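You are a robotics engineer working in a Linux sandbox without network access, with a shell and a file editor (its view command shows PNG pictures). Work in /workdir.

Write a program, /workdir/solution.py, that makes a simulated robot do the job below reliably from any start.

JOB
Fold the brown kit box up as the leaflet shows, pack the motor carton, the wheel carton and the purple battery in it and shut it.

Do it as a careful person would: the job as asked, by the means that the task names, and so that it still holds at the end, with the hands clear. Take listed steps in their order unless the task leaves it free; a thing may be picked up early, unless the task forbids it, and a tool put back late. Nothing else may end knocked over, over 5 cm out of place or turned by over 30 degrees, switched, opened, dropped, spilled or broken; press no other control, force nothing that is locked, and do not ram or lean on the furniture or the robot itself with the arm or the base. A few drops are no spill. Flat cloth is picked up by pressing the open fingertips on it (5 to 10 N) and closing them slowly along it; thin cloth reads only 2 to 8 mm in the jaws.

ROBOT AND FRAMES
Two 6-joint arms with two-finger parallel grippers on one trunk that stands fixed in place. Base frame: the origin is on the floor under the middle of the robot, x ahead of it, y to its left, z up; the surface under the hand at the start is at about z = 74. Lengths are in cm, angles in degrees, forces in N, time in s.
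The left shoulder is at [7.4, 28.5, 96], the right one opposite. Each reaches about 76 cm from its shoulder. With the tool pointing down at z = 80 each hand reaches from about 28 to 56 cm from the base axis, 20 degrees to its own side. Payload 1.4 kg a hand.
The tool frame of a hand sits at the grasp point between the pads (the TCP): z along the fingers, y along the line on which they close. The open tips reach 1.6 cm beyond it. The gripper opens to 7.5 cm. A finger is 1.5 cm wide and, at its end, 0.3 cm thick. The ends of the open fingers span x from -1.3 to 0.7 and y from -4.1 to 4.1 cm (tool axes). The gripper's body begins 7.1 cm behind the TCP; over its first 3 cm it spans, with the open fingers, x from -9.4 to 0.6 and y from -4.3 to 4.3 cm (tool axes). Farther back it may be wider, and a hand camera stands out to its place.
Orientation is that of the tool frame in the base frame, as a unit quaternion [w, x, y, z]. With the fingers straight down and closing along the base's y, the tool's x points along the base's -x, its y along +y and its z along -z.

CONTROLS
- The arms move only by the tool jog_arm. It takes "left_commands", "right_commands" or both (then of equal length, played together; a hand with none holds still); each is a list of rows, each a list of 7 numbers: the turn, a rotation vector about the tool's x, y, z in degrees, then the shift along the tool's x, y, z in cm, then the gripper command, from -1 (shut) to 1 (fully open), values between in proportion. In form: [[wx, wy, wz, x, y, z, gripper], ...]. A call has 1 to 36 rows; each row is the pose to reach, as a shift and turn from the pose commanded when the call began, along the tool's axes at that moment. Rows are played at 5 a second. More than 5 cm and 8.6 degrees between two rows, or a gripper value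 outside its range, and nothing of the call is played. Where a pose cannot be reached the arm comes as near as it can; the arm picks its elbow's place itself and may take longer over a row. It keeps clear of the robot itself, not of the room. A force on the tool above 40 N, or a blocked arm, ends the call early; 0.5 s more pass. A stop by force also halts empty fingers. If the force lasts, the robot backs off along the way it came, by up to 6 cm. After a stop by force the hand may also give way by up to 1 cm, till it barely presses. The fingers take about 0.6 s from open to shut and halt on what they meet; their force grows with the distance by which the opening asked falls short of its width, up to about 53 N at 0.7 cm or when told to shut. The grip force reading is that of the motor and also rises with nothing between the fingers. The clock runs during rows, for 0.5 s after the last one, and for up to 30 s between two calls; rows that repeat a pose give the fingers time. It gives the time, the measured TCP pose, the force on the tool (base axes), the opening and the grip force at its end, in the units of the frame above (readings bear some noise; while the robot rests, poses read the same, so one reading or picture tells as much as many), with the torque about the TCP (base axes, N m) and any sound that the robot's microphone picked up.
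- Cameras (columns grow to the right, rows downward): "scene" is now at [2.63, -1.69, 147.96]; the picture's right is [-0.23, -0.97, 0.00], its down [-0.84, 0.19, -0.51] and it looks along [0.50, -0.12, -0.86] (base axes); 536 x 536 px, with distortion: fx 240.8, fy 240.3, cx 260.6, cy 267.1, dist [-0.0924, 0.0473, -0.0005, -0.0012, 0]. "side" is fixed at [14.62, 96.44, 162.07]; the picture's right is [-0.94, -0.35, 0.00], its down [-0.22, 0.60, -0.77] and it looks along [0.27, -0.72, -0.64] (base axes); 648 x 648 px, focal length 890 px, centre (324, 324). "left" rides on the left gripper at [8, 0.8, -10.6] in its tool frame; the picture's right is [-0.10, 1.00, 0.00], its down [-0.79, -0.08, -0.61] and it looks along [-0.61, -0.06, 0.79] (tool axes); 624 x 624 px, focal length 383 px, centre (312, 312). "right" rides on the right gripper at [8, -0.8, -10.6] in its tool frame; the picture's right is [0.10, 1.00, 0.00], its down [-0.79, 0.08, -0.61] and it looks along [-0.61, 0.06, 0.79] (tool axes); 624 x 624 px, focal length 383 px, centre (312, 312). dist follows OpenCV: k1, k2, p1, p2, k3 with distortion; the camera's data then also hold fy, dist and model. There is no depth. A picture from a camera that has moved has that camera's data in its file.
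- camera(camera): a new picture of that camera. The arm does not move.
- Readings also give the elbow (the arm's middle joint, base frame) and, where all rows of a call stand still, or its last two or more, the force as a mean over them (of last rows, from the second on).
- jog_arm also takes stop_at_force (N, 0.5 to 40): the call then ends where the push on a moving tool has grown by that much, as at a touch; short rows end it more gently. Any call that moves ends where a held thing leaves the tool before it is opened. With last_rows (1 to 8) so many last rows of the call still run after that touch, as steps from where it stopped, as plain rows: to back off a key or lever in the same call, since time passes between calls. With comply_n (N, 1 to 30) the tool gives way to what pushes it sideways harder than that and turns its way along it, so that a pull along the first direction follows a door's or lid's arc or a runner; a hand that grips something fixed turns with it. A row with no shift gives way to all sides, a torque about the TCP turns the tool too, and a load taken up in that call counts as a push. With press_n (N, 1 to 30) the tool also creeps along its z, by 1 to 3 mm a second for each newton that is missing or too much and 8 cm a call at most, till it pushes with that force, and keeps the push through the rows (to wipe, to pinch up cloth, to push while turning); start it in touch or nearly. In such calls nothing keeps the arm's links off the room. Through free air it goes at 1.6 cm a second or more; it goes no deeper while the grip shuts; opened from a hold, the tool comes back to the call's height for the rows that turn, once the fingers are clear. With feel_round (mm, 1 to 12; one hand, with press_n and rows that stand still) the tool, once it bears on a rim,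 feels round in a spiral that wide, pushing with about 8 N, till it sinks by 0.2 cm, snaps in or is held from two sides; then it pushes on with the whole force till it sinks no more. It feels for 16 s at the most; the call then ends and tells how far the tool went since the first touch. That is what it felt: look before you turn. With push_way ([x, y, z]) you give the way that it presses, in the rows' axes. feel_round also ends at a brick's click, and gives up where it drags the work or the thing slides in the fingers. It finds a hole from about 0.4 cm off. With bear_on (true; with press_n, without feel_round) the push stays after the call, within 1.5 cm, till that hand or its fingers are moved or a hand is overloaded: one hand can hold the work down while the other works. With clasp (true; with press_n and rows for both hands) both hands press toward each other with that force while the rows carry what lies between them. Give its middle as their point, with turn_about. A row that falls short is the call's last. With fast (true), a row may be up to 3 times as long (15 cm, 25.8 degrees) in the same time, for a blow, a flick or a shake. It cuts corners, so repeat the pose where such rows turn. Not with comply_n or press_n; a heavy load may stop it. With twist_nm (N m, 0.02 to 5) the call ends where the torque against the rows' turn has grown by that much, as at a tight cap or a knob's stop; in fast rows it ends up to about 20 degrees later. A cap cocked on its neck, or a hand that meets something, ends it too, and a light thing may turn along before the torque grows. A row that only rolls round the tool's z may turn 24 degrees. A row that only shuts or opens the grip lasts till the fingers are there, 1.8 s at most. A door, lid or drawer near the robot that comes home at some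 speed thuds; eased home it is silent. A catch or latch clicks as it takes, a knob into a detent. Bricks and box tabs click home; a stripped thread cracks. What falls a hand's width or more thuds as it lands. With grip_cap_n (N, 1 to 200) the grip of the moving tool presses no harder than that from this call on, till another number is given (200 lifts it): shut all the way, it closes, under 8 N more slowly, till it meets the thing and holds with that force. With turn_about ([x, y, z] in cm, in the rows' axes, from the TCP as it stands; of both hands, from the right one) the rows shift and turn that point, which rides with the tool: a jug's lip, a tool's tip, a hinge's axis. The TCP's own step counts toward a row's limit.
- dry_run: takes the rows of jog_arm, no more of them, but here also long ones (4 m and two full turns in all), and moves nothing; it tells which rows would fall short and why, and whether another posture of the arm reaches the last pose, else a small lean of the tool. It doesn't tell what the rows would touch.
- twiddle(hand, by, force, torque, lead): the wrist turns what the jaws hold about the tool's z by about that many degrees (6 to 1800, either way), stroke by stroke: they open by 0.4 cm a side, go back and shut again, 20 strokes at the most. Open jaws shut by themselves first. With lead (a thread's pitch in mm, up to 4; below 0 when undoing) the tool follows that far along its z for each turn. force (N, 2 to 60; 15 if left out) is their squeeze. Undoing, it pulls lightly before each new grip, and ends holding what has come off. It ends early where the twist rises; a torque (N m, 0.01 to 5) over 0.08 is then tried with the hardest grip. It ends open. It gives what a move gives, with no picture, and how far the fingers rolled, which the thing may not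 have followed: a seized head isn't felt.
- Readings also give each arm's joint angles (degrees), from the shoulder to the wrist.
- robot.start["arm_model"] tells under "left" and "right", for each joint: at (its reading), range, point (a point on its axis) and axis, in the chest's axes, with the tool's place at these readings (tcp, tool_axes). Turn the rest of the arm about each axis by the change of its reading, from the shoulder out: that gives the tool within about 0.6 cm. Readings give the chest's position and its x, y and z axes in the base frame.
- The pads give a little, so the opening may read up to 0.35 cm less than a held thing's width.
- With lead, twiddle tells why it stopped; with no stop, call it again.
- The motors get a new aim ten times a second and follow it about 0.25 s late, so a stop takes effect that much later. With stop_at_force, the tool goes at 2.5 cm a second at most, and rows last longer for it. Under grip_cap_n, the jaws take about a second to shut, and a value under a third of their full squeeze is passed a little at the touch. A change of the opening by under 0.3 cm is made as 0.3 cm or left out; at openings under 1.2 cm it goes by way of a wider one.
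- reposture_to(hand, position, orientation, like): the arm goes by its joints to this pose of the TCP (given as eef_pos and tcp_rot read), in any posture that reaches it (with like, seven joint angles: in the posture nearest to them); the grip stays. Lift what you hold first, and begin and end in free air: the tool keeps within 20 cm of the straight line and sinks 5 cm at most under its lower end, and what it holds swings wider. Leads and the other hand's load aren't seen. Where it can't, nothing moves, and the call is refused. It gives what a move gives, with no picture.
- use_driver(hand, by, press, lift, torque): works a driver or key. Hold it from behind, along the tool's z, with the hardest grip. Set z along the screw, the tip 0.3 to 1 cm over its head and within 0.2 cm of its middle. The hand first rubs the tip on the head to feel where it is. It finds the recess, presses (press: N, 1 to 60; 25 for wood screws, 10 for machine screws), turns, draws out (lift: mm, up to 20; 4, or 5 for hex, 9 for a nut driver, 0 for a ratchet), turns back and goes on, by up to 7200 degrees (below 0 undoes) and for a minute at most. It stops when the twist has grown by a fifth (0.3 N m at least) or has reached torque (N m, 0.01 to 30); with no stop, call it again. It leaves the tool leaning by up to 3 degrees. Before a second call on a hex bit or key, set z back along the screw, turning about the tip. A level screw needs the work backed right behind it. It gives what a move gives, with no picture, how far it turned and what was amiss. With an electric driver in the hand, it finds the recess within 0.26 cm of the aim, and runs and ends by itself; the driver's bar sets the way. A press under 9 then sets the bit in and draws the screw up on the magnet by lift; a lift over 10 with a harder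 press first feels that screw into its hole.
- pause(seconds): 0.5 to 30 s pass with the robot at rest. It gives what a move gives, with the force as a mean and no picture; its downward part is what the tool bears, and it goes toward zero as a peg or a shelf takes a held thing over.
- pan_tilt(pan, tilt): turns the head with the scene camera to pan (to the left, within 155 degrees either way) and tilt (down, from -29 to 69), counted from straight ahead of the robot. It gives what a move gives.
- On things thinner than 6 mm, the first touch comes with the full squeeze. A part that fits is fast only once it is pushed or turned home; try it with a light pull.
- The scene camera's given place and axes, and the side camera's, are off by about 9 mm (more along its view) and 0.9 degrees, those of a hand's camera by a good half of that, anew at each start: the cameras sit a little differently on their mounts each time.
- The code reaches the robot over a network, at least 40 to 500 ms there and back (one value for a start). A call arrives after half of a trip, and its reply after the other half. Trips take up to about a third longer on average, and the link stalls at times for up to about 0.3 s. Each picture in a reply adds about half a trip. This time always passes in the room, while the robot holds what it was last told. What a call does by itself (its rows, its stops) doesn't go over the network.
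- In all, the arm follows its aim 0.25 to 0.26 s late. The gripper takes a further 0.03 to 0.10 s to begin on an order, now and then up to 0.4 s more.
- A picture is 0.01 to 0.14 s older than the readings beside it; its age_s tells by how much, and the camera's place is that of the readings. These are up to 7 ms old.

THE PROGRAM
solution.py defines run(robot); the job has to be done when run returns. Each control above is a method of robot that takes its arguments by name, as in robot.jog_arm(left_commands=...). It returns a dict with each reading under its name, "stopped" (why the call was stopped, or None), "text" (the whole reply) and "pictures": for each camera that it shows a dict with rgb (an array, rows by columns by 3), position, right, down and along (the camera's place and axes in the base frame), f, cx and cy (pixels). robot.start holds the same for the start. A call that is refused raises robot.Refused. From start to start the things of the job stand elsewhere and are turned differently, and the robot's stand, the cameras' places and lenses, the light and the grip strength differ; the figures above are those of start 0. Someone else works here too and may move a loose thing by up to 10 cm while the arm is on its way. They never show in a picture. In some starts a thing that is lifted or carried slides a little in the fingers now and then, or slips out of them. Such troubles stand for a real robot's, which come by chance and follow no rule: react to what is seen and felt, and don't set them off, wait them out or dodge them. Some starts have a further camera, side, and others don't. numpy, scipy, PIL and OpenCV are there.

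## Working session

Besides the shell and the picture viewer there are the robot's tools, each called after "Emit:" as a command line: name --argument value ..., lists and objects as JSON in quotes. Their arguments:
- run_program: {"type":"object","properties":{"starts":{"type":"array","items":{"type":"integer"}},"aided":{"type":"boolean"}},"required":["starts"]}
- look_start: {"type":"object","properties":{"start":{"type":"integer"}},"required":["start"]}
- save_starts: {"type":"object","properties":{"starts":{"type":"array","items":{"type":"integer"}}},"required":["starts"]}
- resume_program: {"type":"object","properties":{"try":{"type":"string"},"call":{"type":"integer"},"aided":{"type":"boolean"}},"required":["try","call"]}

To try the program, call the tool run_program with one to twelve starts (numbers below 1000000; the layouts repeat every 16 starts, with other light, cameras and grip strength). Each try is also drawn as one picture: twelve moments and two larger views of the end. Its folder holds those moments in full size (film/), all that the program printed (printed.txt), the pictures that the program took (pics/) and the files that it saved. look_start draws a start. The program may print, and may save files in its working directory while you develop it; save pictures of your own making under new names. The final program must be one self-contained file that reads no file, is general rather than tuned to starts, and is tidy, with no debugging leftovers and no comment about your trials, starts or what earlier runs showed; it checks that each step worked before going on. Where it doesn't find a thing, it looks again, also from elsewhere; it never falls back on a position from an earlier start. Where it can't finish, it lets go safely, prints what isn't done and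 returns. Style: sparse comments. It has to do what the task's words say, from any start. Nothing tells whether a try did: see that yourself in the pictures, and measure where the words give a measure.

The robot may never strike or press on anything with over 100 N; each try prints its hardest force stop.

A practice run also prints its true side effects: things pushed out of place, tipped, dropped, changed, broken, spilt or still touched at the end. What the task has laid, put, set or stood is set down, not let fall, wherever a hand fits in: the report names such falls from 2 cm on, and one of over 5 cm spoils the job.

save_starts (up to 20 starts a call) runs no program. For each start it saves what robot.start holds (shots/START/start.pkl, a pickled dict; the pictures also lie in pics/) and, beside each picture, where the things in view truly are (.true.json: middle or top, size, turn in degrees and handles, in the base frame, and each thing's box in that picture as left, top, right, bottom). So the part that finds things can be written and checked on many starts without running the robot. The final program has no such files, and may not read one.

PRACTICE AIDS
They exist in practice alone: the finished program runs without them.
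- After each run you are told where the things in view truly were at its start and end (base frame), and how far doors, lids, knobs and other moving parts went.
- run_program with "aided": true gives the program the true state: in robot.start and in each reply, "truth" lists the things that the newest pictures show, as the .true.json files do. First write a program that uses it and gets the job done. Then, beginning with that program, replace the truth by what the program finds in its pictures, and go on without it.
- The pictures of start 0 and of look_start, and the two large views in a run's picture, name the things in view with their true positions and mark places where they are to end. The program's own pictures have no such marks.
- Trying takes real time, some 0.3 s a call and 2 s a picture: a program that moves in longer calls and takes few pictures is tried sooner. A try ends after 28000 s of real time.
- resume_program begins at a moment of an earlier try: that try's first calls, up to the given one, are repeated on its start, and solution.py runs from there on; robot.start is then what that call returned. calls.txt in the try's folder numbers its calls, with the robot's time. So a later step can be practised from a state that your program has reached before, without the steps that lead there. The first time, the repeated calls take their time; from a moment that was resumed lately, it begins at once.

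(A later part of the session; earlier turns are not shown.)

Emit:
run_program --starts '[112,113,114,115,116,117,118,119,120,121,124,125]' --aided true

```text
start 112: the program ran to its end; ended at 1251 s after 459 calls; force stops 0; side effects: none; picture: runs/158_start112/film.png
truly, at the start (base frame, cm): brown kit box middle [47.5, 4.8, 74.1], turned 3.0 degrees; motor carton middle [43.5, -32.7, 75.9], turned 139.0 degrees; brown kit box inside top [47.5, 5.0, 74.3], turned 3.0 degrees; wheel carton middle [48.7, -27.3, 75.6], turned 139.0 degrees; purple battery middle [53.9, -21.9, 75.2], turned 134.0 degrees; brown kit box left side middle [35.9, 4.3, 74.1], turned to 0.0 degrees (shut 90.0, open 0.0); brown kit box left front ear middle [36.5, -6.9, 74.1], turned to -0.0 degrees (shut 90.0, open 0.0); brown kit box left back ear middle [35.5, 15.3, 74.1], turned to 0.0 degrees (shut 90.0, open 0.0); blue parts tray middle [48.7, -27.3, 74.6], turned 137.0 degrees; brown kit box inner wall middle [48.2, -11.7, 74.1], turned to 0.0 degrees (shut 90.0, open 0.0); brown kit box front wall middle [48.0, -6.2, 74.1], turned to -0.0 degrees (shut 90.0, open 0.0); brown kit box back wall middle [47.0, 15.9, 74.1], turned to -0.0 degrees (shut 90.0, open 0.0); brown kit box left lid wing middle [36.0, 26.3, 74.1], turned to 0.0 degrees (shut 90.0, open 0.0); brown kit box wall top middle [48.1, -9.0, 74.1], turned to -0.0 degrees (shut 90.0, open 0.0); brown kit box lid middle [46.5, 26.4, 74.1], turned to 0.0 degrees (shut 90.0, open 0.0); brown kit box right side middle [59.0, 5.3, 74.1], turned to 0.0 degrees (shut 90.0, open 0.0)
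truly, at the end (base frame, cm): brown kit box middle [40.5, 8.8, 74.1], turned -3.0 degrees; motor carton middle [43.9, 9.5, 75.8], turned -93.0 degrees; brown kit box inside top [40.5, 8.9, 74.3], turned -3.0 degrees; wheel carton middle [36.6, 12.3, 75.5], turned 176.0 degrees; purple battery middle [36.5, 5.4, 75.1], turned -94.0 degrees; brown kit box wall top middle [40.1, 0.4, 79.0], turned to 81.1 degrees (shut 90.0, open 0.0); brown kit box left front ear middle [33.9, 0.8, 76.6], turned to 89.6 degrees (shut 90.0, open 0.0); brown kit box lid flap middle [40.2, 1.3, 77.0], turned to 87.1 degrees (shut 90.0, open 0.0); brown kit box front wall middle [40.1, 0.1, 76.6], turned to 89.5 degrees (shut 90.0, open 0.0); brown kit box inner wall middle [40.1, 0.8, 76.7], turned to 97.9 degrees (shut 90.0, open 0.0); brown kit box left back ear middle [34.5, 17.4, 76.6], turned to 89.5 degrees (shut 90.0, open 0.0); brown kit box back wall middle [41.0, 17.5, 76.6], turned to 87.4 degrees (shut 90.0, open 0.0); brown kit box lid middle [40.6, 9.5, 79.0], turned to 92.5 degrees (shut 90.0, open 0.0); brown kit box left lid wing middle [32.0, 9.6, 77.1], turned to 94.7 degrees (shut 90.0, open 0.0); brown kit box right front ear middle [46.3, 0.1, 76.6], turned to 89.6 degrees (shut 90.0, open 0.0); brown kit box left side middle [31.4, 9.2, 76.6], turned to 89.6 degrees (shut 90.0, open 0.0)
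truly, parts that move: brown kit box left side turns from 90 (shut) to 0 (open) degrees: 0 at the start, 0 to 148.8 on the way, 89.6 at the end; brown kit box left front ear turns from 90 (shut) to 0 (open) degrees: -0 at the start, -30.7 to 169.1 on the way, 89.6 at the end; brown kit box left back ear turns from 90 (shut) to 0 (open) degrees: 0 at the start, -31.3 to 169 on the way, 89.5 at the end; brown kit box inner wall turns from 90 (shut) to 0 (open) degrees: 0 at the start, 0 to 110.2 on the way, 97.9 at the end; brown kit box front wall turns from 90 (shut) to 0 (open) degrees: -0 at the start, -0.1 to 90.6 on the way, 89.5 at the end; brown kit box back wall turns from 90 (shut) to 0 (open) degrees: -0 at the start, -0 to 90.6 on the way, 87.4 at the end; brown kit box left lid wing turns from 90 (shut) to 0 (open) degrees: 0 at the start, 0 to 171 on the way, 94.7 at the end; brown kit box wall top turns from 90 (shut) to 0 (open) degrees: -0 at the start, -0 to 97.7 on the way, 81.1 at the end

start 113: the program ran to its end; ended at 1185 s after 472 calls; force stops 0; side effects: none; picture: runs/158_start113/film.png
truly, at the start (base frame, cm): brown kit box middle [49.5, 17.7, 74.1], turned 6.0 degrees; motor carton middle [58.7, -11.8, 75.9], turned -66.0 degrees; brown kit box inside top [49.5, 17.9, 74.3], turned 6.0 degrees; wheel carton middle [51.8, -14.6, 75.6], turned -66.0 degrees; purple battery middle [44.9, -17.4, 75.2], turned -71.0 degrees; blue parts tray middle [51.8, -14.6, 74.6], turned -68.0 degrees; brown kit box left front ear middle [39.1, 5.4, 74.1], turned to -0.0 degrees (shut 90.0, open 0.0); brown kit box left side middle [38.0, 16.6, 74.1], turned to 0.0 degrees (shut 90.0, open 0.0); brown kit box inner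 wall middle [51.2, 1.3, 74.1], turned to 0.0 degrees (shut 90.0, open 0.0); brown kit box wall top middle [50.9, 3.9, 74.1], turned to -0.0 degrees (shut 90.0, open 0.0); brown kit box left back ear middle [37.0, 27.5, 74.1], turned to 0.0 degrees (shut 90.0, open 0.0); brown kit box front wall middle [50.6, 6.7, 74.1], turned to -0.0 degrees (shut 90.0, open 0.0); brown kit box back wall middle [48.5, 28.7, 74.1], turned to -0.0 degrees (shut 90.0, open 0.0); brown kit box left lid wing middle [36.9, 38.5, 74.1], turned to 0.0 degrees (shut 90.0, open 0.0); brown kit box right front ear middle [62.1, 7.6, 74.1], turned to -0.0 degrees (shut 90.0, open 0.0); brown kit box right side middle [61.1, 18.8, 74.1], turned to 0.0 degrees (shut 90.0, open 0.0)
truly, at the end (base frame, cm): brown kit box middle [40.8, 9.9, 74.1], turned 0.0 degrees; motor carton middle [44.4, 12.1, 75.8], turned -89.0 degrees; brown kit box inside top [40.8, 10.1, 74.3], turned 0.0 degrees; wheel carton middle [37.2, 12.9, 75.5], turned 1.0 degrees; purple battery middle [37.1, 6.8, 75.1], turned -90.0 degrees; brown kit box wall top middle [40.8, 1.5, 79.0], turned to 81.5 degrees (shut 90.0, open 0.0); brown kit box left front ear middle [34.6, 1.5, 76.6], turned to 89.6 degrees (shut 90.0, open 0.0); brown kit box front wall middle [40.8, 1.2, 76.6], turned to 89.5 degrees (shut 90.0, open 0.0); brown kit box inner wall middle [40.8, 1.9, 76.7], turned to 97.6 degrees (shut 90.0, open 0.0); brown kit box lid flap middle [40.8, 2.4, 76.8], turned to 86.4 degrees (shut 90.0, open 0.0); brown kit box left back ear middle [34.2, 18.2, 76.6], turned to 89.7 degrees (shut 90.0, open 0.0); brown kit box back wall middle [40.7, 18.7, 76.6], turned to 87.5 degrees (shut 90.0, open 0.0); brown kit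 box lid middle [40.8, 10.6, 78.8], turned to 93.3 degrees (shut 90.0, open 0.0); brown kit box left lid wing middle [32.2, 10.2, 77.0], turned to 95.0 degrees (shut 90.0, open 0.0); brown kit box left side middle [31.6, 9.8, 76.6], turned to 89.6 degrees (shut 90.0, open 0.0); brown kit box right front ear middle [47.1, 1.6, 76.6], turned to 89.6 degrees (shut 90.0, open 0.0)
truly, parts that move: brown kit box left front ear turns from 90 (shut) to 0 (open) degrees: -0 at the start, -27.8 to 167.3 on the way, 89.6 at the end; brown kit box left side turns from 90 (shut) to 0 (open) degrees: 0 at the start, 0 to 148.1 on the way, 89.6 at the end; brown kit box inner wall turns from 90 (shut) to 0 (open) degrees: 0 at the start, 0 to 110 on the way, 97.6 at the end; brown kit box wall top turns from 90 (shut) to 0 (open) degrees: -0 at the start, -0 to 98 on the way, 81.5 at the end; brown kit box left back ear turns from 90 (shut) to 0 (open) degrees: 0 at the start, -28.2 to 170 on the way, 89.7 at the end; brown kit box front wall turns from 90 (shut) to 0 (open) degrees: -0 at the start, -0.1 to 90.6 on the way, 89.5 at the end; brown kit box back wall turns from 90 (shut) to 0 (open) degrees: -0 at the start, -0.1 to 90.5 on the way, 87.5 at the end; brown kit box left lid wing turns from 90 (shut) to 0 (open) degrees: 0 at the start, 0 to 172 on the way, 95 at the end

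start 114: the program ran to its end; ended at 1344 s after 552 calls; force stops 0; side effects: none; picture: runs/158_start114/film.png
truly, at the start (base frame, cm): brown kit box middle [49.2, 17.0, 74.1], turned 1.0 degrees; motor carton middle [49.7, -8.0, 75.9], turned 0.0 degrees; brown kit box inside top [49.2, 17.2, 74.3], turned 1.0 degrees; wheel carton middle [49.5, -15.5, 75.6], turned 0.0 degrees; purple battery middle [49.3, -23.0, 75.2], turned -5.0 degrees; brown kit box left side middle [37.7, 16.8, 74.1], turned to 0.0 degrees (shut 90.0, open 0.0); brown kit box left front ear middle [37.9, 5.5, 74.1], turned to -0.0 degrees (shut 90.0, open 0.0); brown kit box left back ear middle [37.4, 27.8, 74.1], turned to 0.0 degrees (shut 90.0, open 0.0); brown kit box front wall middle [49.5, 6.0, 74.1], turned to -0.0 degrees (shut 90.0, open 0.0); brown kit box wall top middle [49.5, 3.2, 74.1], turned to -0.0 degrees (shut 90.0, open 0.0); brown kit box inner wall middle [49.6, 0.5, 74.1], turned to 0.0 degrees (shut 90.0, open 0.0); brown kit box back wall middle [49.0, 28.1, 74.1], turned to -0.0 degrees (shut 90.0, open 0.0); blue parts tray middle [49.5, -15.5, 74.6], turned -2.0 degrees; brown kit box left lid wing middle [38.2, 38.7, 74.1], turned to 0.0 degrees (shut 90.0, open 0.0); brown kit box right side middle [60.8, 17.3, 74.1], turned to 0.0 degrees (shut 90.0, open 0.0); brown kit box right front ear middle [61.0, 6.1, 74.1], turned to -0.0 degrees (shut 90.0, open 0.0)
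truly, at the end (base frame, cm): brown kit box middle [40.9, 10.4, 74.1], turned -3.0 degrees; motor carton middle [44.6, 10.4, 75.8], turned 87.0 degrees; brown kit box inside top [40.9, 10.6, 74.3], turned -3.0 degrees; wheel carton middle [37.7, 13.3, 75.5], turned 87.0 degrees; purple battery middle [37.8, 8.2, 75.1], turned 5.0 degrees; brown kit box wall top middle [40.4, 2.1, 79.0], turned to 84.0 degrees (shut 90.0, open 0.0); brown kit box left front ear middle [34.2, 2.5, 76.6], turned to 89.6 degrees (shut 90.0, open 0.0); brown kit box lid flap middle [40.5, 2.9, 77.2], turned to 87.7 degrees (shut 90.0, open 0.0); brown kit box front wall middle [40.4, 1.8, 76.6], turned to 89.4 degrees (shut 90.0, open 0.0); brown kit box inner wall middle [40.4, 2.5, 76.7], turned to 95.1 degrees (shut 90.0, open 0.0); brown kit box left back ear middle [34.9, 19.1, 76.6], turned to 89.7 degrees (shut 90.0, open 0.0); brown kit box back wall middle [41.4, 19.2, 76.6], turned to 87.3 degrees (shut 90.0, open 0.0); brown kit box lid middle [40.9, 11.1, 79.1], turned to 91.7 degrees (shut 90.0, open 0.0); brown kit box left lid wing middle [32.3, 11.3, 77.2], turned to 93.5 degrees (shut 90.0, open 0.0); brown kit box right front ear middle [46.6, 1.8, 76.6], turned to 89.6 degrees (shut 90.0, open 0.0); brown kit box left side middle [31.7, 10.9, 76.6], turned to 89.6 degrees (shut 90.0, open 0.0)
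truly, parts that move: brown kit box left side turns from 90 (shut) to 0 (open) degrees: 0 at the start, 0 to 150.1 on the way, 89.6 at the end; brown kit box left front ear turns from 90 (shut) to 0 (open) degrees: -0 at the start, -36.4 to 166.8 on the way, 89.6 at the end; brown kit box left back ear turns from 90 (shut) to 0 (open) degrees: 0 at the start, -36.9 to 169.2 on the way, 89.7 at the end; brown kit box front wall turns from 90 (shut) to 0 (open) degrees: -0 at the start, -0.1 to 90.6 on the way, 89.4 at the end; brown kit box wall top turns from 90 (shut) to 0 (open) degrees: -0 at the start, -0 to 97.6 on the way, 84 at the end; brown kit box inner wall turns from 90 (shut) to 0 (open) degrees: 0 at the start, 0 to 108.8 on the way, 95.1 at the end; brown kit box back wall turns from 90 (shut) to 0 (open) degrees: -0 at the start, -0.1 to 90.6 on the way, 87.3 at the end; brown kit box left lid wing turns from 90 (shut) to 0 (open) degrees: 0 at the start, 0 to 169.9 on the way, 93.5 at the end

start 115: the program ran to its end; ended at 1269 s after 472 calls; force stops 0; side effects: none; picture: runs/158_start115/film.png
truly, at the start (base frame, cm): brown kit box middle [38.3, 10.3, 74.1], turned 4.0 degrees; motor carton middle [39.7, -20.1, 75.9], turned 8.0 degrees; brown kit box inside top [38.3, 10.5, 74.3], turned 4.0 degrees; wheel carton middle [40.4, -27.6, 75.6], turned 8.0 degrees; purple battery middle [41.2, -35.0, 75.2], turned 3.0 degrees; brown kit box left side middle [26.8, 9.6, 74.1], turned to 0.0 degrees (shut 90.0, open 0.0); brown kit box left front ear middle [27.5, -1.6, 74.1], turned to -0.0 degrees (shut 90.0, open 0.0); blue parts tray middle [40.4, -27.6, 74.6], turned 6.0 degrees; brown kit box front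 wall middle [39.0, -0.7, 74.1], turned to -0.0 degrees (shut 90.0, open 0.0); brown kit box wall top middle [39.1, -3.5, 74.1], turned to -0.0 degrees (shut 90.0, open 0.0); brown kit box inner wall middle [39.3, -6.1, 74.1], turned to 0.0 degrees (shut 90.0, open 0.0); brown kit box left back ear middle [26.1, 20.6, 74.1], turned to 0.0 degrees (shut 90.0, open 0.0); brown kit box back wall middle [37.6, 21.4, 74.1], turned to -0.0 degrees (shut 90.0, open 0.0); brown kit box right side middle [49.8, 11.1, 74.1], turned to 0.0 degrees (shut 90.0, open 0.0); brown kit box right front ear middle [50.5, -0.2, 74.1], turned to -0.0 degrees (shut 90.0, open 0.0); brown kit box left lid wing middle [26.4, 31.6, 74.1], turned to 0.0 degrees (shut 90.0, open 0.0)
truly, at the end (base frame, cm): brown kit box middle [40.1, 11.5, 74.1], turned 0.0 degrees; motor carton middle [43.3, 11.7, 75.8], turned 91.0 degrees; brown kit box inside top [40.1, 11.6, 74.3], turned 0.0 degrees; wheel carton middle [36.0, 14.6, 75.5], turned 0.0 degrees; purple battery middle [36.5, 8.5, 75.1], turned 3.0 degrees; brown kit box wall top middle [40.2, 3.1, 79.0], turned to 80.7 degrees (shut 90.0, open 0.0); brown kit box left front ear middle [33.9, 3.1, 76.6], turned to 89.6 degrees (shut 90.0, open 0.0); brown kit box lid flap middle [40.2, 3.9, 77.1], turned to 87.3 degrees (shut 90.0, open 0.0); brown kit box front wall middle [40.2, 2.8, 76.6], turned to 89.5 degrees (shut 90.0, open 0.0); brown kit box inner wall middle [40.2, 3.5, 76.7], turned to 98.4 degrees (shut 90.0, open 0.0); brown kit box left back ear middle [33.6, 19.7, 76.6], turned to 90.5 degrees (shut 90.0, open 0.0); brown kit box back wall middle [40.1, 20.2, 76.6], turned to 87.4 degrees (shut 90.0, open 0.0); brown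 kit box lid middle [40.1, 12.2, 79.0], turned to 92.3 degrees (shut 90.0, open 0.0); brown kit box left lid wing middle [31.6, 11.8, 77.1], turned to 95.0 degrees (shut 90.0, open 0.0); brown kit box right front ear middle [46.4, 3.2, 76.6], turned to 89.6 degrees (shut 90.0, open 0.0); brown kit box left side middle [31.0, 11.4, 76.6], turned to 89.6 degrees (shut 90.0, open 0.0)
truly, parts that move: brown kit box left side turns from 90 (shut) to 0 (open) degrees: 0 at the start, 0 to 149 on the way, 89.6 at the end; brown kit box left front ear turns from 90 (shut) to 0 (open) degrees: -0 at the start, -31.7 to 166.5 on the way, 89.6 at the end; brown kit box front wall turns from 90 (shut) to 0 (open) degrees: -0 at the start, -0.1 to 90.6 on the way, 89.5 at the end; brown kit box wall top turns from 90 (shut) to 0 (open) degrees: -0 at the start, -0 to 97.9 on the way, 80.7 at the end; brown kit box inner wall turns from 90 (shut) to 0 (open) degrees: 0 at the start, 0 to 109.8 on the way, 98.4 at the end; brown kit box left back ear turns from 90 (shut) to 0 (open) degrees: 0 at the start, -32.3 to 172 on the way, 90.5 at the end; brown kit box back wall turns from 90 (shut) to 0 (open) degrees: -0 at the start, -0.1 to 90.6 on the way, 87.4 at the end; brown kit box right side turns from 90 (shut) to 0 (open) degrees: 0 at the start, 0 to 149.7 on the way, 89.6 at the end

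start 116: the program ran to its end; ended at 1377 s after 484 calls; force stops 0; side effects: none; picture: runs/158_start116/film.png
truly, at the start (base frame, cm): brown kit box middle [34.0, 10.4, 74.1], turned -9.0 degrees; motor carton middle [45.7, -20.4, 75.9], turned -107.0 degrees; brown kit box inside top [34.0, 10.6, 74.3], turned -9.0 degrees; wheel carton middle [38.6, -17.9, 75.6], turned -107.0 degrees; purple battery middle [31.5, -15.4, 75.2], turned -112.0 degrees; brown kit box left side middle [22.5, 12.1, 74.1], turned to 0.0 degrees (shut 90.0, open 0.0); brown kit box back wall middle [35.6, 21.3, 74.1], turned to -0.0 degrees (shut 90.0, open 0.0); brown kit box front wall middle [32.3, -0.6, 74.1], turned to -0.0 degrees (shut 90.0, open 0.0); brown kit box left back ear middle [24.2, 23.0, 74.1], turned to 0.0 degrees (shut 90.0, open 0.0); blue parts tray middle [38.6, -17.9, 74.6], turned -109.0 degrees; brown kit box right side middle [45.4, 8.6, 74.1], turned to 0.0 degrees (shut 90.0, open 0.0); brown kit box left front ear middle [20.9, 1.0, 74.1], turned to -0.0 degrees (shut 90.0, open 0.0); brown kit box wall top middle [31.9, -3.3, 74.1], turned to -0.0 degrees (shut 90.0, open 0.0); brown kit box right back ear middle [47.0, 19.5, 74.1], turned to 0.0 degrees (shut 90.0, open 0.0); brown kit box inner wall middle [31.5, -5.9, 74.1], turned to 0.0 degrees (shut 90.0, open 0.0); brown kit box right front ear middle [43.7, -2.5, 74.1], turned to -0.0 degrees (shut 90.0, open 0.0)
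truly, at the end (base frame, cm): brown kit box middle [40.2, 8.8, 74.1], turned -2.0 degrees; motor carton middle [43.8, 9.4, 75.8], turned -92.0 degrees; brown kit box inside top [40.2, 8.9, 74.3], turned -2.0 degrees; wheel carton middle [36.8, 12.0, 75.5], turned -93.0 degrees; purple battery middle [36.4, 6.0, 75.1], turned -92.0 degrees; brown kit box wall top middle [40.0, 0.4, 79.0], turned to 81.4 degrees (shut 90.0, open 0.0); brown kit box left front ear middle [33.8, 0.6, 76.6], turned to 89.6 degrees (shut 90.0, open 0.0); brown kit box lid flap middle [40.0, 1.3, 77.1], turned to 87.3 degrees (shut 90.0, open 0.0); brown kit box front wall middle [40.0, 0.1, 76.6], turned to 89.5 degrees (shut 90.0, open 0.0); brown kit box inner wall middle [40.0, 0.8, 76.7], turned to 97.7 degrees (shut 90.0, open 0.0); brown kit box left back ear middle [34.0, 17.3, 76.6], turned to 89.8 degrees (shut 90.0, open 0.0); brown kit box back wall middle [40.5, 17.5, 76.6], turned to 87.4 degrees (shut 90.0, open 0.0); brown kit box lid middle [40.3, 9.5, 79.0], turned to 92.3 degrees (shut 90.0, open 0.0); brown kit box left lid wing middle [31.7, 9.4, 77.1], turned to 95.2 degrees (shut 90.0, open 0.0); brown kit box right front ear middle [46.2, 0.3, 76.6], turned to 89.6 degrees (shut 90.0, open 0.0); brown kit box left side middle [31.1, 9.0, 76.6], turned to 89.6 degrees (shut 90.0, open 0.0)
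truly, parts that move: brown kit box left side turns from 90 (shut) to 0 (open) degrees: 0 at the start, 0 to 147.7 on the way, 89.6 at the end; brown kit box back wall turns from 90 (shut) to 0 (open) degrees: -0 at the start, -0.1 to 90.6 on the way, 87.4 at the end; brown kit box front wall turns from 90 (shut) to 0 (open) degrees: -0 at the start, -0.1 to 90.6 on the way, 89.5 at the end; brown kit box left back ear turns from 90 (shut) to 0 (open) degrees: 0 at the start, -27.8 to 169 on the way, 89.8 at the end; brown kit box right side turns from 90 (shut) to 0 (open) degrees: 0 at the start, 0 to 150.4 on the way, 89.8 at the end; brown kit box left front ear turns from 90 (shut) to 0 (open) degrees: -0 at the start, -27.8 to 168.9 on the way, 89.6 at the end; brown kit box wall top turns from 90 (shut) to 0 (open) degrees: -0 at the start, -0 to 98.1 on the way, 81.4 at the end; brown kit box right back ear turns from 90 (shut) to 0 (open) degrees: 0 at the start, -39.8 to 172 on the way, 89.9 at the end

start 117: the program ran to its end; ended at 1292 s after 507 calls; force stops 0; side effects: none; picture: runs/158_start117/film.png
truly, at the start (base frame, cm): brown kit box middle [51.5, 9.0, 74.1], turned 26.0 degrees; motor carton middle [52.6, -17.8, 75.9], turned 80.0 degrees; brown kit box inside top [51.4, 9.2, 74.3], turned 26.0 degrees; wheel carton middle [59.9, -19.4, 75.6], turned 80.0 degrees; purple battery middle [67.3, -21.0, 75.2], turned 75.0 degrees; brown kit box left back ear middle [36.3, 13.9, 74.1], turned to 0.0 degrees (shut 90.0, open 0.0); brown kit box left side middle [41.0, 4.0, 74.1], turned to 0.0 degrees (shut 90.0, open 0.0); brown kit box left lid wing middle [32.4, 24.2, 74.1], turned to 0.0 degrees (shut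 90.0, open 0.0); brown kit box left front ear middle [45.9, -6.1, 74.1], turned to -0.0 degrees (shut 90.0, open 0.0); brown kit box back wall middle [46.7, 19.0, 74.1], turned to -0.0 degrees (shut 90.0, open 0.0); brown kit box lid middle [42.1, 28.5, 74.1], turned to 0.0 degrees (shut 90.0, open 0.0); brown kit box front wall middle [56.3, -1.0, 74.1], turned to -0.0 degrees (shut 90.0, open 0.0); brown kit box wall top middle [57.5, -3.5, 74.1], turned to -0.0 degrees (shut 90.0, open 0.0); brown kit box inner wall middle [58.6, -5.9, 74.1], turned to 0.0 degrees (shut 90.0, open 0.0); brown kit box right back ear middle [57.1, 23.9, 74.1], turned to 0.0 degrees (shut 90.0, open 0.0); brown kit box right side middle [61.9, 14.0, 74.1], turned to 0.0 degrees (shut 90.0, open 0.0)
truly, at the end (base frame, cm): brown kit box middle [42.8, 9.4, 74.1], turned 3.0 degrees; motor carton middle [45.8, 11.0, 75.8], turned 92.0 degrees; brown kit box inside top [42.8, 9.6, 74.3], turned 3.0 degrees; wheel carton middle [39.0, 12.3, 75.5], turned -176.0 degrees; purple battery middle [39.3, 6.7, 75.1], turned 93.0 degrees; brown kit box wall top middle [43.3, 1.1, 79.0], turned to 83.8 degrees (shut 90.0, open 0.0); brown kit box left front ear middle [37.0, 0.8, 76.6], turned to 89.6 degrees (shut 90.0, open 0.0); brown kit box lid flap middle [43.2, 1.9, 77.1], turned to 87.3 degrees (shut 90.0, open 0.0); brown kit box front wall middle [43.3, 0.8, 76.6], turned to 89.4 degrees (shut 90.0, open 0.0); brown kit box inner wall middle [43.3, 1.5, 76.7], turned to 95.3 degrees (shut 90.0, open 0.0); brown kit box left back ear middle [35.9, 17.4, 76.6], turned to 89.8 degrees (shut 90.0, open 0.0); brown kit box back wall middle [42.4, 18.2, 76.6], turned to 87.4 degrees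 (shut 90.0, open 0.0); brown kit box lid middle [42.8, 10.1, 79.0], turned to 92.3 degrees (shut 90.0, open 0.0); brown kit box left lid wing middle [34.3, 9.4, 77.1], turned to 94.8 degrees (shut 90.0, open 0.0); brown kit box left side middle [33.7, 9.0, 76.6], turned to 89.6 degrees (shut 90.0, open 0.0); brown kit box right front ear middle [49.5, 1.4, 76.6], turned to 89.6 degrees (shut 90.0, open 0.0)
truly, parts that move: brown kit box left back ear turns from 90 (shut) to 0 (open) degrees: 0 at the start, -29.6 to 170.3 on the way, 89.8 at the end; brown kit box left side turns from 90 (shut) to 0 (open) degrees: 0 at the start, 0 to 148.4 on the way, 89.6 at the end; brown kit box left lid wing turns from 90 (shut) to 0 (open) degrees: 0 at the start, 0 to 171.4 on the way, 94.8 at the end; brown kit box left front ear turns from 90 (shut) to 0 (open) degrees: -0 at the start, -29 to 170.1 on the way, 89.6 at the end; brown kit box back wall turns from 90 (shut) to 0 (open) degrees: -0 at the start, -3.1 to 90.6 on the way, 87.4 at the end; brown kit box lid turns from 90 (shut) to 0 (open) degrees: 0 at the start, -2.8 to 93 on the way, 92.3 at the end; brown kit box front wall turns from 90 (shut) to 0 (open) degrees: -0 at the start, -0.1 to 90.6 on the way, 89.4 at the end; brown kit box wall top turns from 90 (shut) to 0 (open) degrees: -0 at the start, -0 to 97.7 on the way, 83.8 at the end

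start 118: the program ran to its end; ended at 1334 s after 497 calls; force stops 0; side effects: none; picture: runs/158_start118/film.png
truly, at the start (base frame, cm): brown kit box middle [48.2, 13.8, 74.1], turned 9.0 degrees; motor carton middle [59.6, -24.6, 75.9], turned -139.0 degrees; brown kit box inside top [48.1, 13.9, 74.3], turned 9.0 degrees; wheel carton middle [55.0, -18.7, 75.6], turned -139.0 degrees; purple battery middle [50.3, -12.9, 75.2], turned -144.0 degrees; brown kit box left side middle [36.7, 12.0, 74.1], turned to 0.0 degrees (shut 90.0, open 0.0); brown kit box left front ear middle [38.4, 0.9, 74.1], turned to -0.0 degrees (shut 90.0, open 0.0); brown kit box left back ear middle [35.1, 22.9, 74.1], turned to 0.0 degrees (shut 90.0, open 0.0); brown kit box front wall middle [49.8, 2.8, 74.1], turned to -0.0 degrees (shut 90.0, open 0.0); brown kit box wall top middle [50.2, 0.1, 74.1], turned to -0.0 degrees (shut 90.0, open 0.0); brown kit box inner wall middle [50.6, -2.6, 74.1], turned to 0.0 degrees (shut 90.0, open 0.0); brown kit box back wall middle [46.5, 24.7, 74.1], turned to -0.0 degrees (shut 90.0, open 0.0); brown kit box left lid wing middle [34.4, 33.9, 74.1], turned to 0.0 degrees (shut 90.0, open 0.0); blue parts tray middle [55.0, -18.7, 74.6], turned -141.0 degrees; brown kit box right side middle [59.6, 15.5, 74.1], turned to 0.0 degrees (shut 90.0, open 0.0); brown kit box lid middle [44.9, 35.1, 74.1], turned to 0.0 degrees (shut 90.0, open 0.0)
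truly, at the end (base frame, cm): brown kit box middle [42.6, 8.3, 74.1], turned -1.0 degrees; motor carton middle [45.6, 9.3, 75.8], turned -91.0 degrees; brown kit box inside top [42.6, 8.4, 74.3], turned -1.0 degrees; wheel carton middle [38.8, 11.3, 75.5], turned -91.0 degrees; purple battery middle [38.6, 5.3, 75.1], turned -91.0 degrees; brown kit box wall top middle [42.5, -0.1, 79.0], turned to 82.0 degrees (shut 90.0, open 0.0); brown kit box left front ear middle [36.3, 0.0, 76.6], turned to 89.6 degrees (shut 90.0, open 0.0); brown kit box front wall middle [42.5, -0.4, 76.6], turned to 89.5 degrees (shut 90.0, open 0.0); brown kit box inner wall middle [42.5, 0.3, 76.7], turned to 97.0 degrees (shut 90.0, open 0.0); brown kit box lid flap middle [42.5, 0.8, 76.4], turned to 85.4 degrees (shut 90.0, open 0.0); brown kit box left back ear middle [36.3, 16.7, 76.6], turned to 89.6 degrees (shut 90.0, open 0.0); brown kit box back wall middle [42.7, 17.0, 76.6], turned to 87.5 degrees (shut 90.0, open 0.0); brown kit box right front ear middle [48.7, -0.1, 76.5], turned to 89.6 degrees (shut 90.0, open 0.0); brown kit box lid middle [42.6, 9.0, 78.7], turned to 94.4 degrees (shut 90.0, open 0.0); brown kit box left side middle [33.5, 8.4, 76.6], turned to 89.6 degrees (shut 90.0, open 0.0); brown kit box left lid wing middle [34.1, 8.8, 76.8], turned to 94.5 degrees (shut 90.0, open 0.0)
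truly, parts that move: brown kit box left side turns from 90 (shut) to 0 (open) degrees: 0 at the start, 0 to 148.2 on the way, 89.6 at the end; brown kit box left front ear turns from 90 (shut) to 0 (open) degrees: -0 at the start, -28 to 171.3 on the way, 89.6 at the end; brown kit box left back ear turns from 90 (shut) to 0 (open) degrees: 0 at the start, -28.6 to 169.9 on the way, 89.6 at the end; brown kit box front wall turns from 90 (shut) to 0 (open) degrees: -0 at the start, -0.1 to 90.6 on the way, 89.5 at the end; brown kit box wall top turns from 90 (shut) to 0 (open) degrees: -0 at the start, -0 to 97.7 on the way, 82 at the end; brown kit box inner wall turns from 90 (shut) to 0 (open) degrees: 0 at the start, 0 to 109 on the way, 97 at the end; brown kit box back wall turns from 90 (shut) to 0 (open) degrees: -0 at the start, -0.1 to 90.6 on the way, 87.5 at the end; brown kit box left lid wing turns from 90 (shut) to 0 (open) degrees: 0 at the start, 0 to 170.7 on the way, 94.5 at the end

start 119: the program ran to its end; ended at 1238 s after 443 calls; force stops 0; side effects: none; picture: runs/158_start119/film.png
truly, at the start (base frame, cm): brown kit box middle [40.4, 7.0, 74.1], turned -10.0 degrees; motor carton middle [48.2, -26.7, 75.9], turned -36.0 degrees; brown kit box inside top [40.4, 7.2, 74.3], turned -10.0 degrees; wheel carton middle [43.6, -32.7, 75.6], turned -36.0 degrees; purple battery middle [39.0, -38.6, 75.2], turned -41.0 degrees; brown kit box left side middle [29.0, 9.0, 74.1], turned to 0.0 degrees (shut 90.0, open 0.0); brown kit box left front ear middle [27.0, -2.1, 74.1], turned to -0.0 degrees (shut 90.0, open 0.0); brown kit box front wall middle [38.4, -3.9, 74.1], turned to -0.0 degrees (shut 90.0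, open 0.0); blue parts tray middle [43.6, -32.7, 74.6], turned -38.0 degrees; brown kit box wall top middle [38.0, -6.6, 74.1], turned to -0.0 degrees (shut 90.0, open 0.0); brown kit box left back ear middle [30.9, 19.9, 74.1], turned to 0.0 degrees (shut 90.0, open 0.0); brown kit box inner wall middle [37.5, -9.2, 74.1], turned to 0.0 degrees (shut 90.0, open 0.0); brown kit box back wall middle [42.3, 17.9, 74.1], turned to -0.0 degrees (shut 90.0, open 0.0); brown kit box right side middle [51.8, 5.0, 74.1], turned to 0.0 degrees (shut 90.0, open 0.0); brown kit box right front ear middle [49.8, -6.0, 74.1], turned to -0.0 degrees (shut 90.0, open 0.0); brown kit box left lid wing middle [33.7, 30.5, 74.1], turned to 0.0 degrees (shut 90.0, open 0.0)
truly, at the end (base frame, cm): brown kit box middle [40.0, 9.6, 74.1], turned -1.0 degrees; motor carton middle [43.5, 10.4, 75.8], turned -1.0 degrees; brown kit box inside top [40.0, 9.7, 74.3], turned -1.0 degrees; wheel carton middle [36.1, 13.3, 75.5], turned -1.0 degrees; purple battery middle [36.3, 6.6, 75.1], turned 89.0 degrees; brown kit box wall top middle [39.9, 1.2, 79.0], turned to 81.6 degrees (shut 90.0, open 0.0); brown kit box left front ear middle [33.7, 1.3, 76.6], turned to 89.6 degrees (shut 90.0, open 0.0); brown kit box front wall middle [39.9, 0.9, 76.6], turned to 89.5 degrees (shut 90.0, open 0.0); brown kit box inner wall middle [39.9, 1.6, 76.7], turned to 97.5 degrees (shut 90.0, open 0.0); brown kit box lid flap middle [39.9, 2.1, 76.7], turned to 86.3 degrees (shut 90.0, open 0.0); brown kit box left back ear middle [33.7, 18.0, 76.6], turned to 89.5 degrees (shut 90.0, open 0.0); brown kit box back wall middle [40.2, 18.3, 76.6], turned to 87.5 degrees (shut 90.0, open 0.0); brown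 kit box lid middle [40.0, 10.3, 78.8], turned to 93.4 degrees (shut 90.0, open 0.0); brown kit box left lid wing middle [31.5, 10.1, 77.0], turned to 94.4 degrees (shut 90.0, open 0.0); brown kit box left side middle [30.9, 9.7, 76.6], turned to 89.6 degrees (shut 90.0, open 0.0); brown kit box right front ear middle [46.1, 1.1, 76.6], turned to 89.6 degrees (shut 90.0, open 0.0)
truly, parts that move: brown kit box left side turns from 90 (shut) to 0 (open) degrees: 0 at the start, 0 to 149 on the way, 89.6 at the end; brown kit box left front ear turns from 90 (shut) to 0 (open) degrees: -0 at the start, -31.8 to 167.6 on the way, 89.6 at the end; brown kit box front wall turns from 90 (shut) to 0 (open) degrees: -0 at the start, -0.4 to 90.6 on the way, 89.5 at the end; brown kit box wall top turns from 90 (shut) to 0 (open) degrees: -0 at the start, -0 to 97.7 on the way, 81.6 at the end; brown kit box left back ear turns from 90 (shut) to 0 (open) degrees: 0 at the start, -32.3 to 169.6 on the way, 89.5 at the end; brown kit box inner wall turns from 90 (shut) to 0 (open) degrees: 0 at the start, 0 to 110 on the way, 97.5 at the end; brown kit box back wall turns from 90 (shut) to 0 (open) degrees: -0 at the start, -0.2 to 90.6 on the way, 87.5 at the end; brown kit box right side turns from 90 (shut) to 0 (open) degrees: 0 at the start, 0 to 148.8 on the way, 89.6 at the end

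start 120: the program ran to its end; ended at 1299 s after 492 calls; force stops 0; side effects: none; picture: runs/158_start120/film.png
truly, at the start (base frame, cm): brown kit box middle [34.3, 9.9, 74.1], turned 4.0 degrees; motor carton middle [51.2, -14.2, 75.9], turned -49.0 degrees; brown kit box inside top [34.3, 10.0, 74.3], turned 4.0 degrees; wheel carton middle [45.4, -18.9, 75.6], turned -49.0 degrees; purple battery middle [39.5, -23.6, 75.2], turned -54.0 degrees; brown kit box left side middle [22.7, 9.1, 74.1], turned to 0.0 degrees (shut 90.0, open 0.0); brown kit box inner wall middle [35.3, -6.6, 74.1], turned to 0.0 degrees (shut 90.0, open 0.0); brown kit box left front ear middle [23.5, -2.1, 74.1], turned to -0.0 degrees (shut 90.0, open 0.0); brown kit box wall top middle [35.2, -3.9, 74.1], turned to -0.0 degrees (shut 90.0, open 0.0); brown kit box left back ear middle [22.0, 20.1, 74.1], turned to 0.0 degrees (shut 90.0, open 0.0); brown kit box front wall middle [35.0, -1.2, 74.1], turned to -0.0 degrees (shut 90.0, open 0.0); blue parts tray middle [45.4, -18.9, 74.6], turned -51.0 degrees; brown kit box back wall middle [33.6, 20.9, 74.1], turned to -0.0 degrees (shut 90.0, open 0.0); brown kit box right side middle [45.8, 10.6, 74.1], turned to 0.0 degrees (shut 90.0, open 0.0); brown kit box right front ear middle [46.5, -0.6, 74.1], turned to -0.0 degrees (shut 90.0, open 0.0); brown kit box right back ear middle [45.1, 21.6, 74.1], turned to 0.0 degrees (shut 90.0, open 0.0)
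truly, at the end (base frame, cm): brown kit box middle [37.4, 10.2, 74.1], turned -1.0 degrees; motor carton middle [41.3, 10.3, 75.8], turned 90.0 degrees; brown kit box inside top [37.4, 10.3, 74.3], turned -1.0 degrees; wheel carton middle [34.1, 12.9, 75.5], turned -1.0 degrees; purple battery middle [31.7, 6.7, 75.1], turned 89.0 degrees; brown kit box wall top middle [37.3, 1.8, 79.0], turned to 80.0 degrees (shut 90.0, open 0.0); brown kit box left front ear middle [31.0, 1.9, 76.6], turned to 89.6 degrees (shut 90.0, open 0.0); brown kit box lid flap middle [37.3, 2.6, 77.1], turned to 87.5 degrees (shut 90.0, open 0.0); brown kit box front wall middle [37.3, 1.5, 76.6], turned to 89.5 degrees (shut 90.0, open 0.0); brown kit box inner wall middle [37.3, 2.2, 76.7], turned to 99.0 degrees (shut 90.0, open 0.0); brown kit box left back ear middle [31.1, 18.6, 76.6], turned to 89.8 degrees (shut 90.0, open 0.0); brown kit box back wall middle [37.6, 18.9, 76.6], turned to 87.4 degrees (shut 90.0, open 0.0); brown kit box lid middle [37.4, 10.9, 79.0], turned to 92.1 degrees (shut 90.0, open 0.0); brown kit box left lid wing middle [28.9, 10.7, 77.2], turned to 95.4 degrees (shut 90.0, open 0.0); brown kit box right front ear middle [43.5, 1.7, 76.6], turned to 89.6 degrees (shut 90.0, open 0.0); brown kit box left side middle [28.3, 10.3, 76.6], turned to 89.6 degrees (shut 90.0, open 0.0)
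truly, parts that move: brown kit box left side turns from 90 (shut) to 0 (open) degrees: 0 at the start, 0 to 148.3 on the way, 89.6 at the end; brown kit box inner wall turns from 90 (shut) to 0 (open) degrees: 0 at the start, 0 to 109.1 on the way, 99 at the end; brown kit box left front ear turns from 90 (shut) to 0 (open) degrees: -0 at the start, -28.2 to 169.4 on the way, 89.6 at the end; brown kit box wall top turns from 90 (shut) to 0 (open) degrees: -0 at the start, -0 to 97.9 on the way, 80 at the end; brown kit box left back ear turns from 90 (shut) to 0 (open) degrees: 0 at the start, -28.8 to 169.1 on the way, 89.8 at the end; brown kit box front wall turns from 90 (shut) to 0 (open) degrees: -0 at the start, -0.1 to 90.6 on the way, 89.5 at the end; brown kit box back wall turns from 90 (shut) to 0 (open) degrees: -0 at the start, -0.2 to 90.6 on the way, 87.4 at the end; brown kit box right side turns from 90 (shut) to 0 (open) degrees: 0 at the start, 0 to 148.6 on the way, 89.6 at the end

start 121: the program ran to its end; ended at 1408 s after 495 calls; force stops 0; side effects: none; picture: runs/158_start121/film.png
truly, at the start (base frame, cm): brown kit box middle [32.0, 17.7, 74.1], turned 15.0 degrees; motor carton middle [36.7, -10.0, 75.9], turned 21.0 degrees; brown kit box inside top [31.9, 17.9, 74.3], turned 15.0 degrees; wheel carton middle [39.2, -17.1, 75.6], turned 21.0 degrees; purple battery middle [41.8, -24.1, 75.2], turned 16.0 degrees; blue parts tray middle [39.2, -17.1, 74.6], turned 19.0 degrees; brown kit box inner wall middle [36.2, 1.8, 74.1], turned to 0.0 degrees (shut 90.0, open 0.0); brown kit box front wall middle [34.8, 7.0, 74.1], turned to -0.0 degrees (shut 90.0, open 0.0); brown kit box wall top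 middle [35.5, 4.4, 74.1], turned to -0.0 degrees (shut 90.0, open 0.0); brown kit box left front ear middle [23.7, 3.9, 74.1], turned to -0.0 degrees (shut 90.0, open 0.0); brown kit box left side middle [20.8, 14.7, 74.1], turned to 0.0 degrees (shut 90.0, open 0.0); brown kit box right front ear middle [46.0, 9.8, 74.1], turned to -0.0 degrees (shut 90.0, open 0.0); brown kit box right side middle [43.1, 20.7, 74.1], turned to 0.0 degrees (shut 90.0, open 0.0); brown kit box back wall middle [29.1, 28.4, 74.1], turned to -0.0 degrees (shut 90.0, open 0.0); brown kit box left back ear middle [18.0, 25.4, 74.1], turned to 0.0 degrees (shut 90.0, open 0.0); brown kit box right back ear middle [40.3, 31.3, 74.1], turned to 0.0 degrees (shut 90.0, open 0.0)
truly, at the end (base frame, cm): brown kit box middle [38.7, 9.7, 74.1], turned 0.0 degrees; motor carton middle [42.1, 10.4, 75.8], turned -2.0 degrees; brown kit box inside top [38.7, 9.8, 74.3], turned 0.0 degrees; wheel carton middle [34.7, 12.9, 75.5], turned -1.0 degrees; purple battery middle [34.7, 6.7, 75.1], turned 89.0 degrees; brown kit box wall top middle [38.6, 1.3, 79.0], turned to 83.2 degrees (shut 90.0, open 0.0); brown kit box left front ear middle [32.4, 1.4, 76.6], turned to 89.6 degrees (shut 90.0, open 0.0); brown kit box lid flap middle [38.6, 2.1, 77.2], turned to 87.5 degrees (shut 90.0, open 0.0); brown kit box front wall middle [38.6, 1.0, 76.6], turned to 89.4 degrees (shut 90.0, open 0.0); brown kit box inner wall middle [38.6, 1.7, 76.7], turned to 95.9 degrees (shut 90.0, open 0.0); brown kit box left back ear middle [32.3, 18.0, 76.6], turned to 89.6 degrees (shut 90.0, open 0.0); brown kit box back wall middle [38.7, 18.4, 76.6], turned to 87.4 degrees (shut 90.0, open 0.0); brown kit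 box lid middle [38.7, 10.4, 79.0], turned to 92.0 degrees (shut 90.0, open 0.0); brown kit box left lid wing middle [30.1, 10.1, 77.2], turned to 95.4 degrees (shut 90.0, open 0.0); brown kit box left side middle [29.5, 9.7, 76.6], turned to 89.9 degrees (shut 90.0, open 0.0); brown kit box right front ear middle [44.8, 1.3, 76.6], turned to 89.6 degrees (shut 90.0, open 0.0)
truly, parts that move: brown kit box inner wall turns from 90 (shut) to 0 (open) degrees: 0 at the start, 0 to 108.7 on the way, 95.9 at the end; brown kit box front wall turns from 90 (shut) to 0 (open) degrees: -0 at the start, -0.1 to 90.6 on the way, 89.4 at the end; brown kit box wall top turns from 90 (shut) to 0 (open) degrees: -0 at the start, -0 to 97.7 on the way, 83.2 at the end; brown kit box left front ear turns from 90 (shut) to 0 (open) degrees: -0 at the start, -35.8 to 166.3 on the way, 89.6 at the end; brown kit box left side turns from 90 (shut) to 0 (open) degrees: 0 at the start, 0 to 149.9 on the way, 89.9 at the end; brown kit box right front ear turns from 90 (shut) to 0 (open) degrees: -0 at the start, -33.6 to 172 on the way, 89.6 at the end; brown kit box right side turns from 90 (shut) to 0 (open) degrees: 0 at the start, 0 to 149.4 on the way, 89.8 at the end; brown kit box back wall turns from 90 (shut) to 0 (open) degrees: -0 at the start, -0.2 to 90.6 on the way, 87.4 at the end

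start 124: the program ran to its end; ended at 1270 s after 460 calls; force stops 0; side effects: none; picture: runs/158_start124/film.png
truly, at the start (base frame, cm): brown kit box middle [35.8, 12.6, 74.1], turned 23.0 degrees; motor carton middle [41.6, -19.6, 75.9], turned -9.0 degrees; brown kit box inside top [35.7, 12.8, 74.3], turned 23.0 degrees; wheel carton middle [40.1, -26.9, 75.6], turned -9.0 degrees; purple battery middle [38.7, -34.3, 75.2], turned -14.0 degrees; brown kit box left side middle [25.1, 8.0, 74.1], turned to 0.0 degrees (shut 90.0, open 0.0); brown kit box front wall middle [40.2, 2.4, 74.1], turned to -0.0 degrees (shut 90.0, open 0.0); brown kit box left front ear middle [29.6, -2.3, 74.1], turned to -0.0 degrees (shut 90.0, open 0.0); brown kit box wall top middle [41.2, -0.1, 74.1], turned to -0.0 degrees (shut 90.0, open 0.0); blue parts tray middle [40.1, -26.9, 74.6], turned -11.0 degrees; brown kit box inner wall middle [42.3, -2.5, 74.1], turned to -0.0 degrees (shut 90.0, open 0.0); brown kit box back wall middle [31.4, 22.8, 74.1], turned to -0.0 degrees (shut 90.0, open 0.0); brown kit box left back ear middle [20.8, 18.2, 74.1], turned to 0.0 degrees (shut 90.0, open 0.0); brown kit box right side middle [46.4, 17.2, 74.1], turned to 0.0 degrees (shut 90.0, open 0.0); brown kit box right front ear middle [50.8, 6.9, 74.1], turned to -0.0 degrees (shut 90.0, open 0.0); brown kit box right back ear middle [42.0, 27.3, 74.1], turned to 0.0 degrees (shut 90.0, open 0.0)
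truly, at the end (base frame, cm): brown kit box middle [40.0, 9.1, 74.1], turned -1.0 degrees; motor carton middle [43.7, 9.8, 75.8], turned -2.0 degrees; brown kit box inside top [40.0, 9.3, 74.3], turned -1.0 degrees; wheel carton middle [36.4, 12.4, 75.5], turned -1.0 degrees; purple battery middle [36.3, 6.4, 75.1], turned -2.0 degrees; brown kit box wall top middle [39.8, 0.7, 79.0], turned to 81.1 degrees (shut 90.0, open 0.0); brown kit box left front ear middle [33.6, 0.9, 76.6], turned to 89.6 degrees (shut 90.0, open 0.0); brown kit box lid flap middle [39.8, 1.6, 77.2], turned to 87.5 degrees (shut 90.0, open 0.0); brown kit box front wall middle [39.8, 0.4, 76.6], turned to 89.5 degrees (shut 90.0, open 0.0); brown kit box inner wall middle [39.8, 1.1, 76.7], turned to 98.0 degrees (shut 90.0, open 0.0); brown kit box left back ear middle [33.8, 17.6, 76.6], turned to 89.8 degrees (shut 90.0, open 0.0); brown kit box back wall middle [40.2, 17.9, 76.6], turned to 87.4 degrees (shut 90.0, open 0.0); brown kit box lid middle [40.0, 9.8, 79.0], turned to 92.0 degrees (shut 90.0, open 0.0); brown kit box left lid wing middle [31.5, 9.7, 77.2], turned to 95.4 degrees (shut 90.0, open 0.0); brown kit box left side middle [30.9, 9.3, 76.6], turned to 89.6 degrees (shut 90.0, open 0.0); brown kit box right front ear middle [46.1, 0.6, 76.6], turned to 89.6 degrees (shut 90.0, open 0.0)
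truly, parts that move: brown kit box left side turns from 90 (shut) to 0 (open) degrees: 0 at the start, 0 to 148.3 on the way, 89.6 at the end; brown kit box front wall turns from 90 (shut) to 0 (open) degrees: -0 at the start, -0.1 to 90.6 on the way, 89.5 at the end; brown kit box left front ear turns from 90 (shut) to 0 (open) degrees: -0 at the start, -28.4 to 168.7 on the way, 89.6 at the end; brown kit box wall top turns from 90 (shut) to 0 (open) degrees: -0 at the start, -0 to 98.2 on the way, 81.1 at the end; brown kit box inner wall turns from 90 (shut) to 0 (open) degrees: -0 at the start, -0 to 110.4 on the way, 98 at the end; brown kit box back wall turns from 90 (shut) to 0 (open) degrees: -0 at the start, -0.1 to 90.6 on the way, 87.4 at the end; brown kit box left back ear turns from 90 (shut) to 0 (open) degrees: 0 at the start, -29 to 169.5 on the way, 89.8 at the end; brown kit box right side turns from 90 (shut) to 0 (open) degrees: 0 at the start, 0 to 150.1 on the way, 89.7 at the end

start 125: the program ran to its end; ended at 1257 s after 460 calls; force stops 0; side effects: none; picture: runs/158_start125/film.png
truly, at the start (base frame, cm): brown kit box middle [31.2, 11.1, 74.1], turned 12.0 degrees; motor carton middle [24.3, -20.2, 75.9], turned 25.0 degrees; brown kit box inside top [31.2, 11.3, 74.3], turned 12.0 degrees; wheel carton middle [27.2, -27.1, 75.6], turned 25.0 degrees; purple battery middle [30.2, -34.0, 75.2], turned 20.0 degrees; brown kit box front wall middle [33.5, 0.3, 74.1], turned to -0.0 degrees (shut 90.0, open 0.0); brown kit box left front ear middle [22.3, -2.2, 74.1], turned to -0.0 degrees (shut 90.0, open 0.0); brown kit box left side middle [19.9, 8.8, 74.1], turned to 0.0 degrees (shut 90.0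, open 0.0); brown kit box wall top middle [34.1, -2.4, 74.1], turned to -0.0 degrees (shut 90.0, open 0.0); brown kit box inner wall middle [34.6, -5.0, 74.1], turned to 0.0 degrees (shut 90.0, open 0.0); brown kit box right front ear middle [44.9, 2.5, 74.1], turned to -0.0 degrees (shut 90.0, open 0.0); brown kit box right side middle [42.6, 13.5, 74.1], turned to 0.0 degrees (shut 90.0, open 0.0); brown kit box left back ear middle [17.7, 19.5, 74.1], turned to 0.0 degrees (shut 90.0, open 0.0); brown kit box back wall middle [29.0, 22.0, 74.1], turned to -0.0 degrees (shut 90.0, open 0.0); blue parts tray middle [27.2, -27.1, 74.6], turned 23.0 degrees; brown kit box right back ear middle [40.3, 24.3, 74.1], turned to 0.0 degrees (shut 90.0, open 0.0)
truly, at the end (base frame, cm): brown kit box middle [39.5, 9.6, 74.1], turned -1.0 degrees; motor carton middle [42.8, 10.1, 75.8], turned -2.0 degrees; brown kit box inside top [39.5, 9.8, 74.3], turned -1.0 degrees; wheel carton middle [35.0, 12.9, 75.5], turned -1.0 degrees; purple battery middle [35.0, 6.6, 75.1], turned 179.0 degrees; brown kit box wall top middle [39.3, 1.3, 79.0], turned to 80.7 degrees (shut 90.0, open 0.0); brown kit box left front ear middle [33.1, 1.4, 76.6], turned to 89.6 degrees (shut 90.0, open 0.0); brown kit box front wall middle [39.3, 1.0, 76.6], turned to 89.5 degrees (shut 90.0, open 0.0); brown kit box lid flap middle [39.3, 2.1, 76.9], turned to 86.7 degrees (shut 90.0, open 0.0); brown kit box inner wall middle [39.3, 1.7, 76.7], turned to 98.3 degrees (shut 90.0, open 0.0); brown kit box left back ear middle [33.2, 18.1, 76.6], turned to 90.0 degrees (shut 90.0, open 0.0); brown kit box back wall middle [39.7, 18.4, 76.6], turned to 87.5 degrees (shut 90.0, open 0.0); brown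 kit box lid middle [39.5, 10.3, 78.9], turned to 92.9 degrees (shut 90.0, open 0.0); brown kit box left lid wing middle [31.0, 10.2, 77.0], turned to 95.3 degrees (shut 90.0, open 0.0); brown kit box left side middle [30.3, 9.8, 76.6], turned to 89.6 degrees (shut 90.0, open 0.0); brown kit box right front ear middle [45.5, 1.2, 76.6], turned to 89.6 degrees (shut 90.0, open 0.0)
truly, parts that move: brown kit box front wall turns from 90 (shut) to 0 (open) degrees: -0 at the start, -0.1 to 90.6 on the way, 89.5 at the end; brown kit box left front ear turns from 90 (shut) to 0 (open) degrees: -0 at the start, -28.8 to 168.1 on the way, 89.6 at the end; brown kit box left side turns from 90 (shut) to 0 (open) degrees: 0 at the start, 0 to 148.4 on the way, 89.6 at the end; brown kit box wall top turns from 90 (shut) to 0 (open) degrees: -0 at the start, -0 to 97.6 on the way, 80.7 at the end; brown kit box inner wall turns from 90 (shut) to 0 (open) degrees: 0 at the start, 0 to 109.9 on the way, 98.3 at the end; brown kit box right front ear turns from 90 (shut) to 0 (open) degrees: -0 at the start, -34.5 to 172 on the way, 89.6 at the end; brown kit box right side turns from 90 (shut) to 0 (open) degrees: 0 at the start, 0 to 149.6 on the way, 89.6 at the end; brown kit box left back ear turns from 90 (shut) to 0 (open) degrees: 0 at the start, -29.4 to 169.3 on the way, 90 at the end
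```

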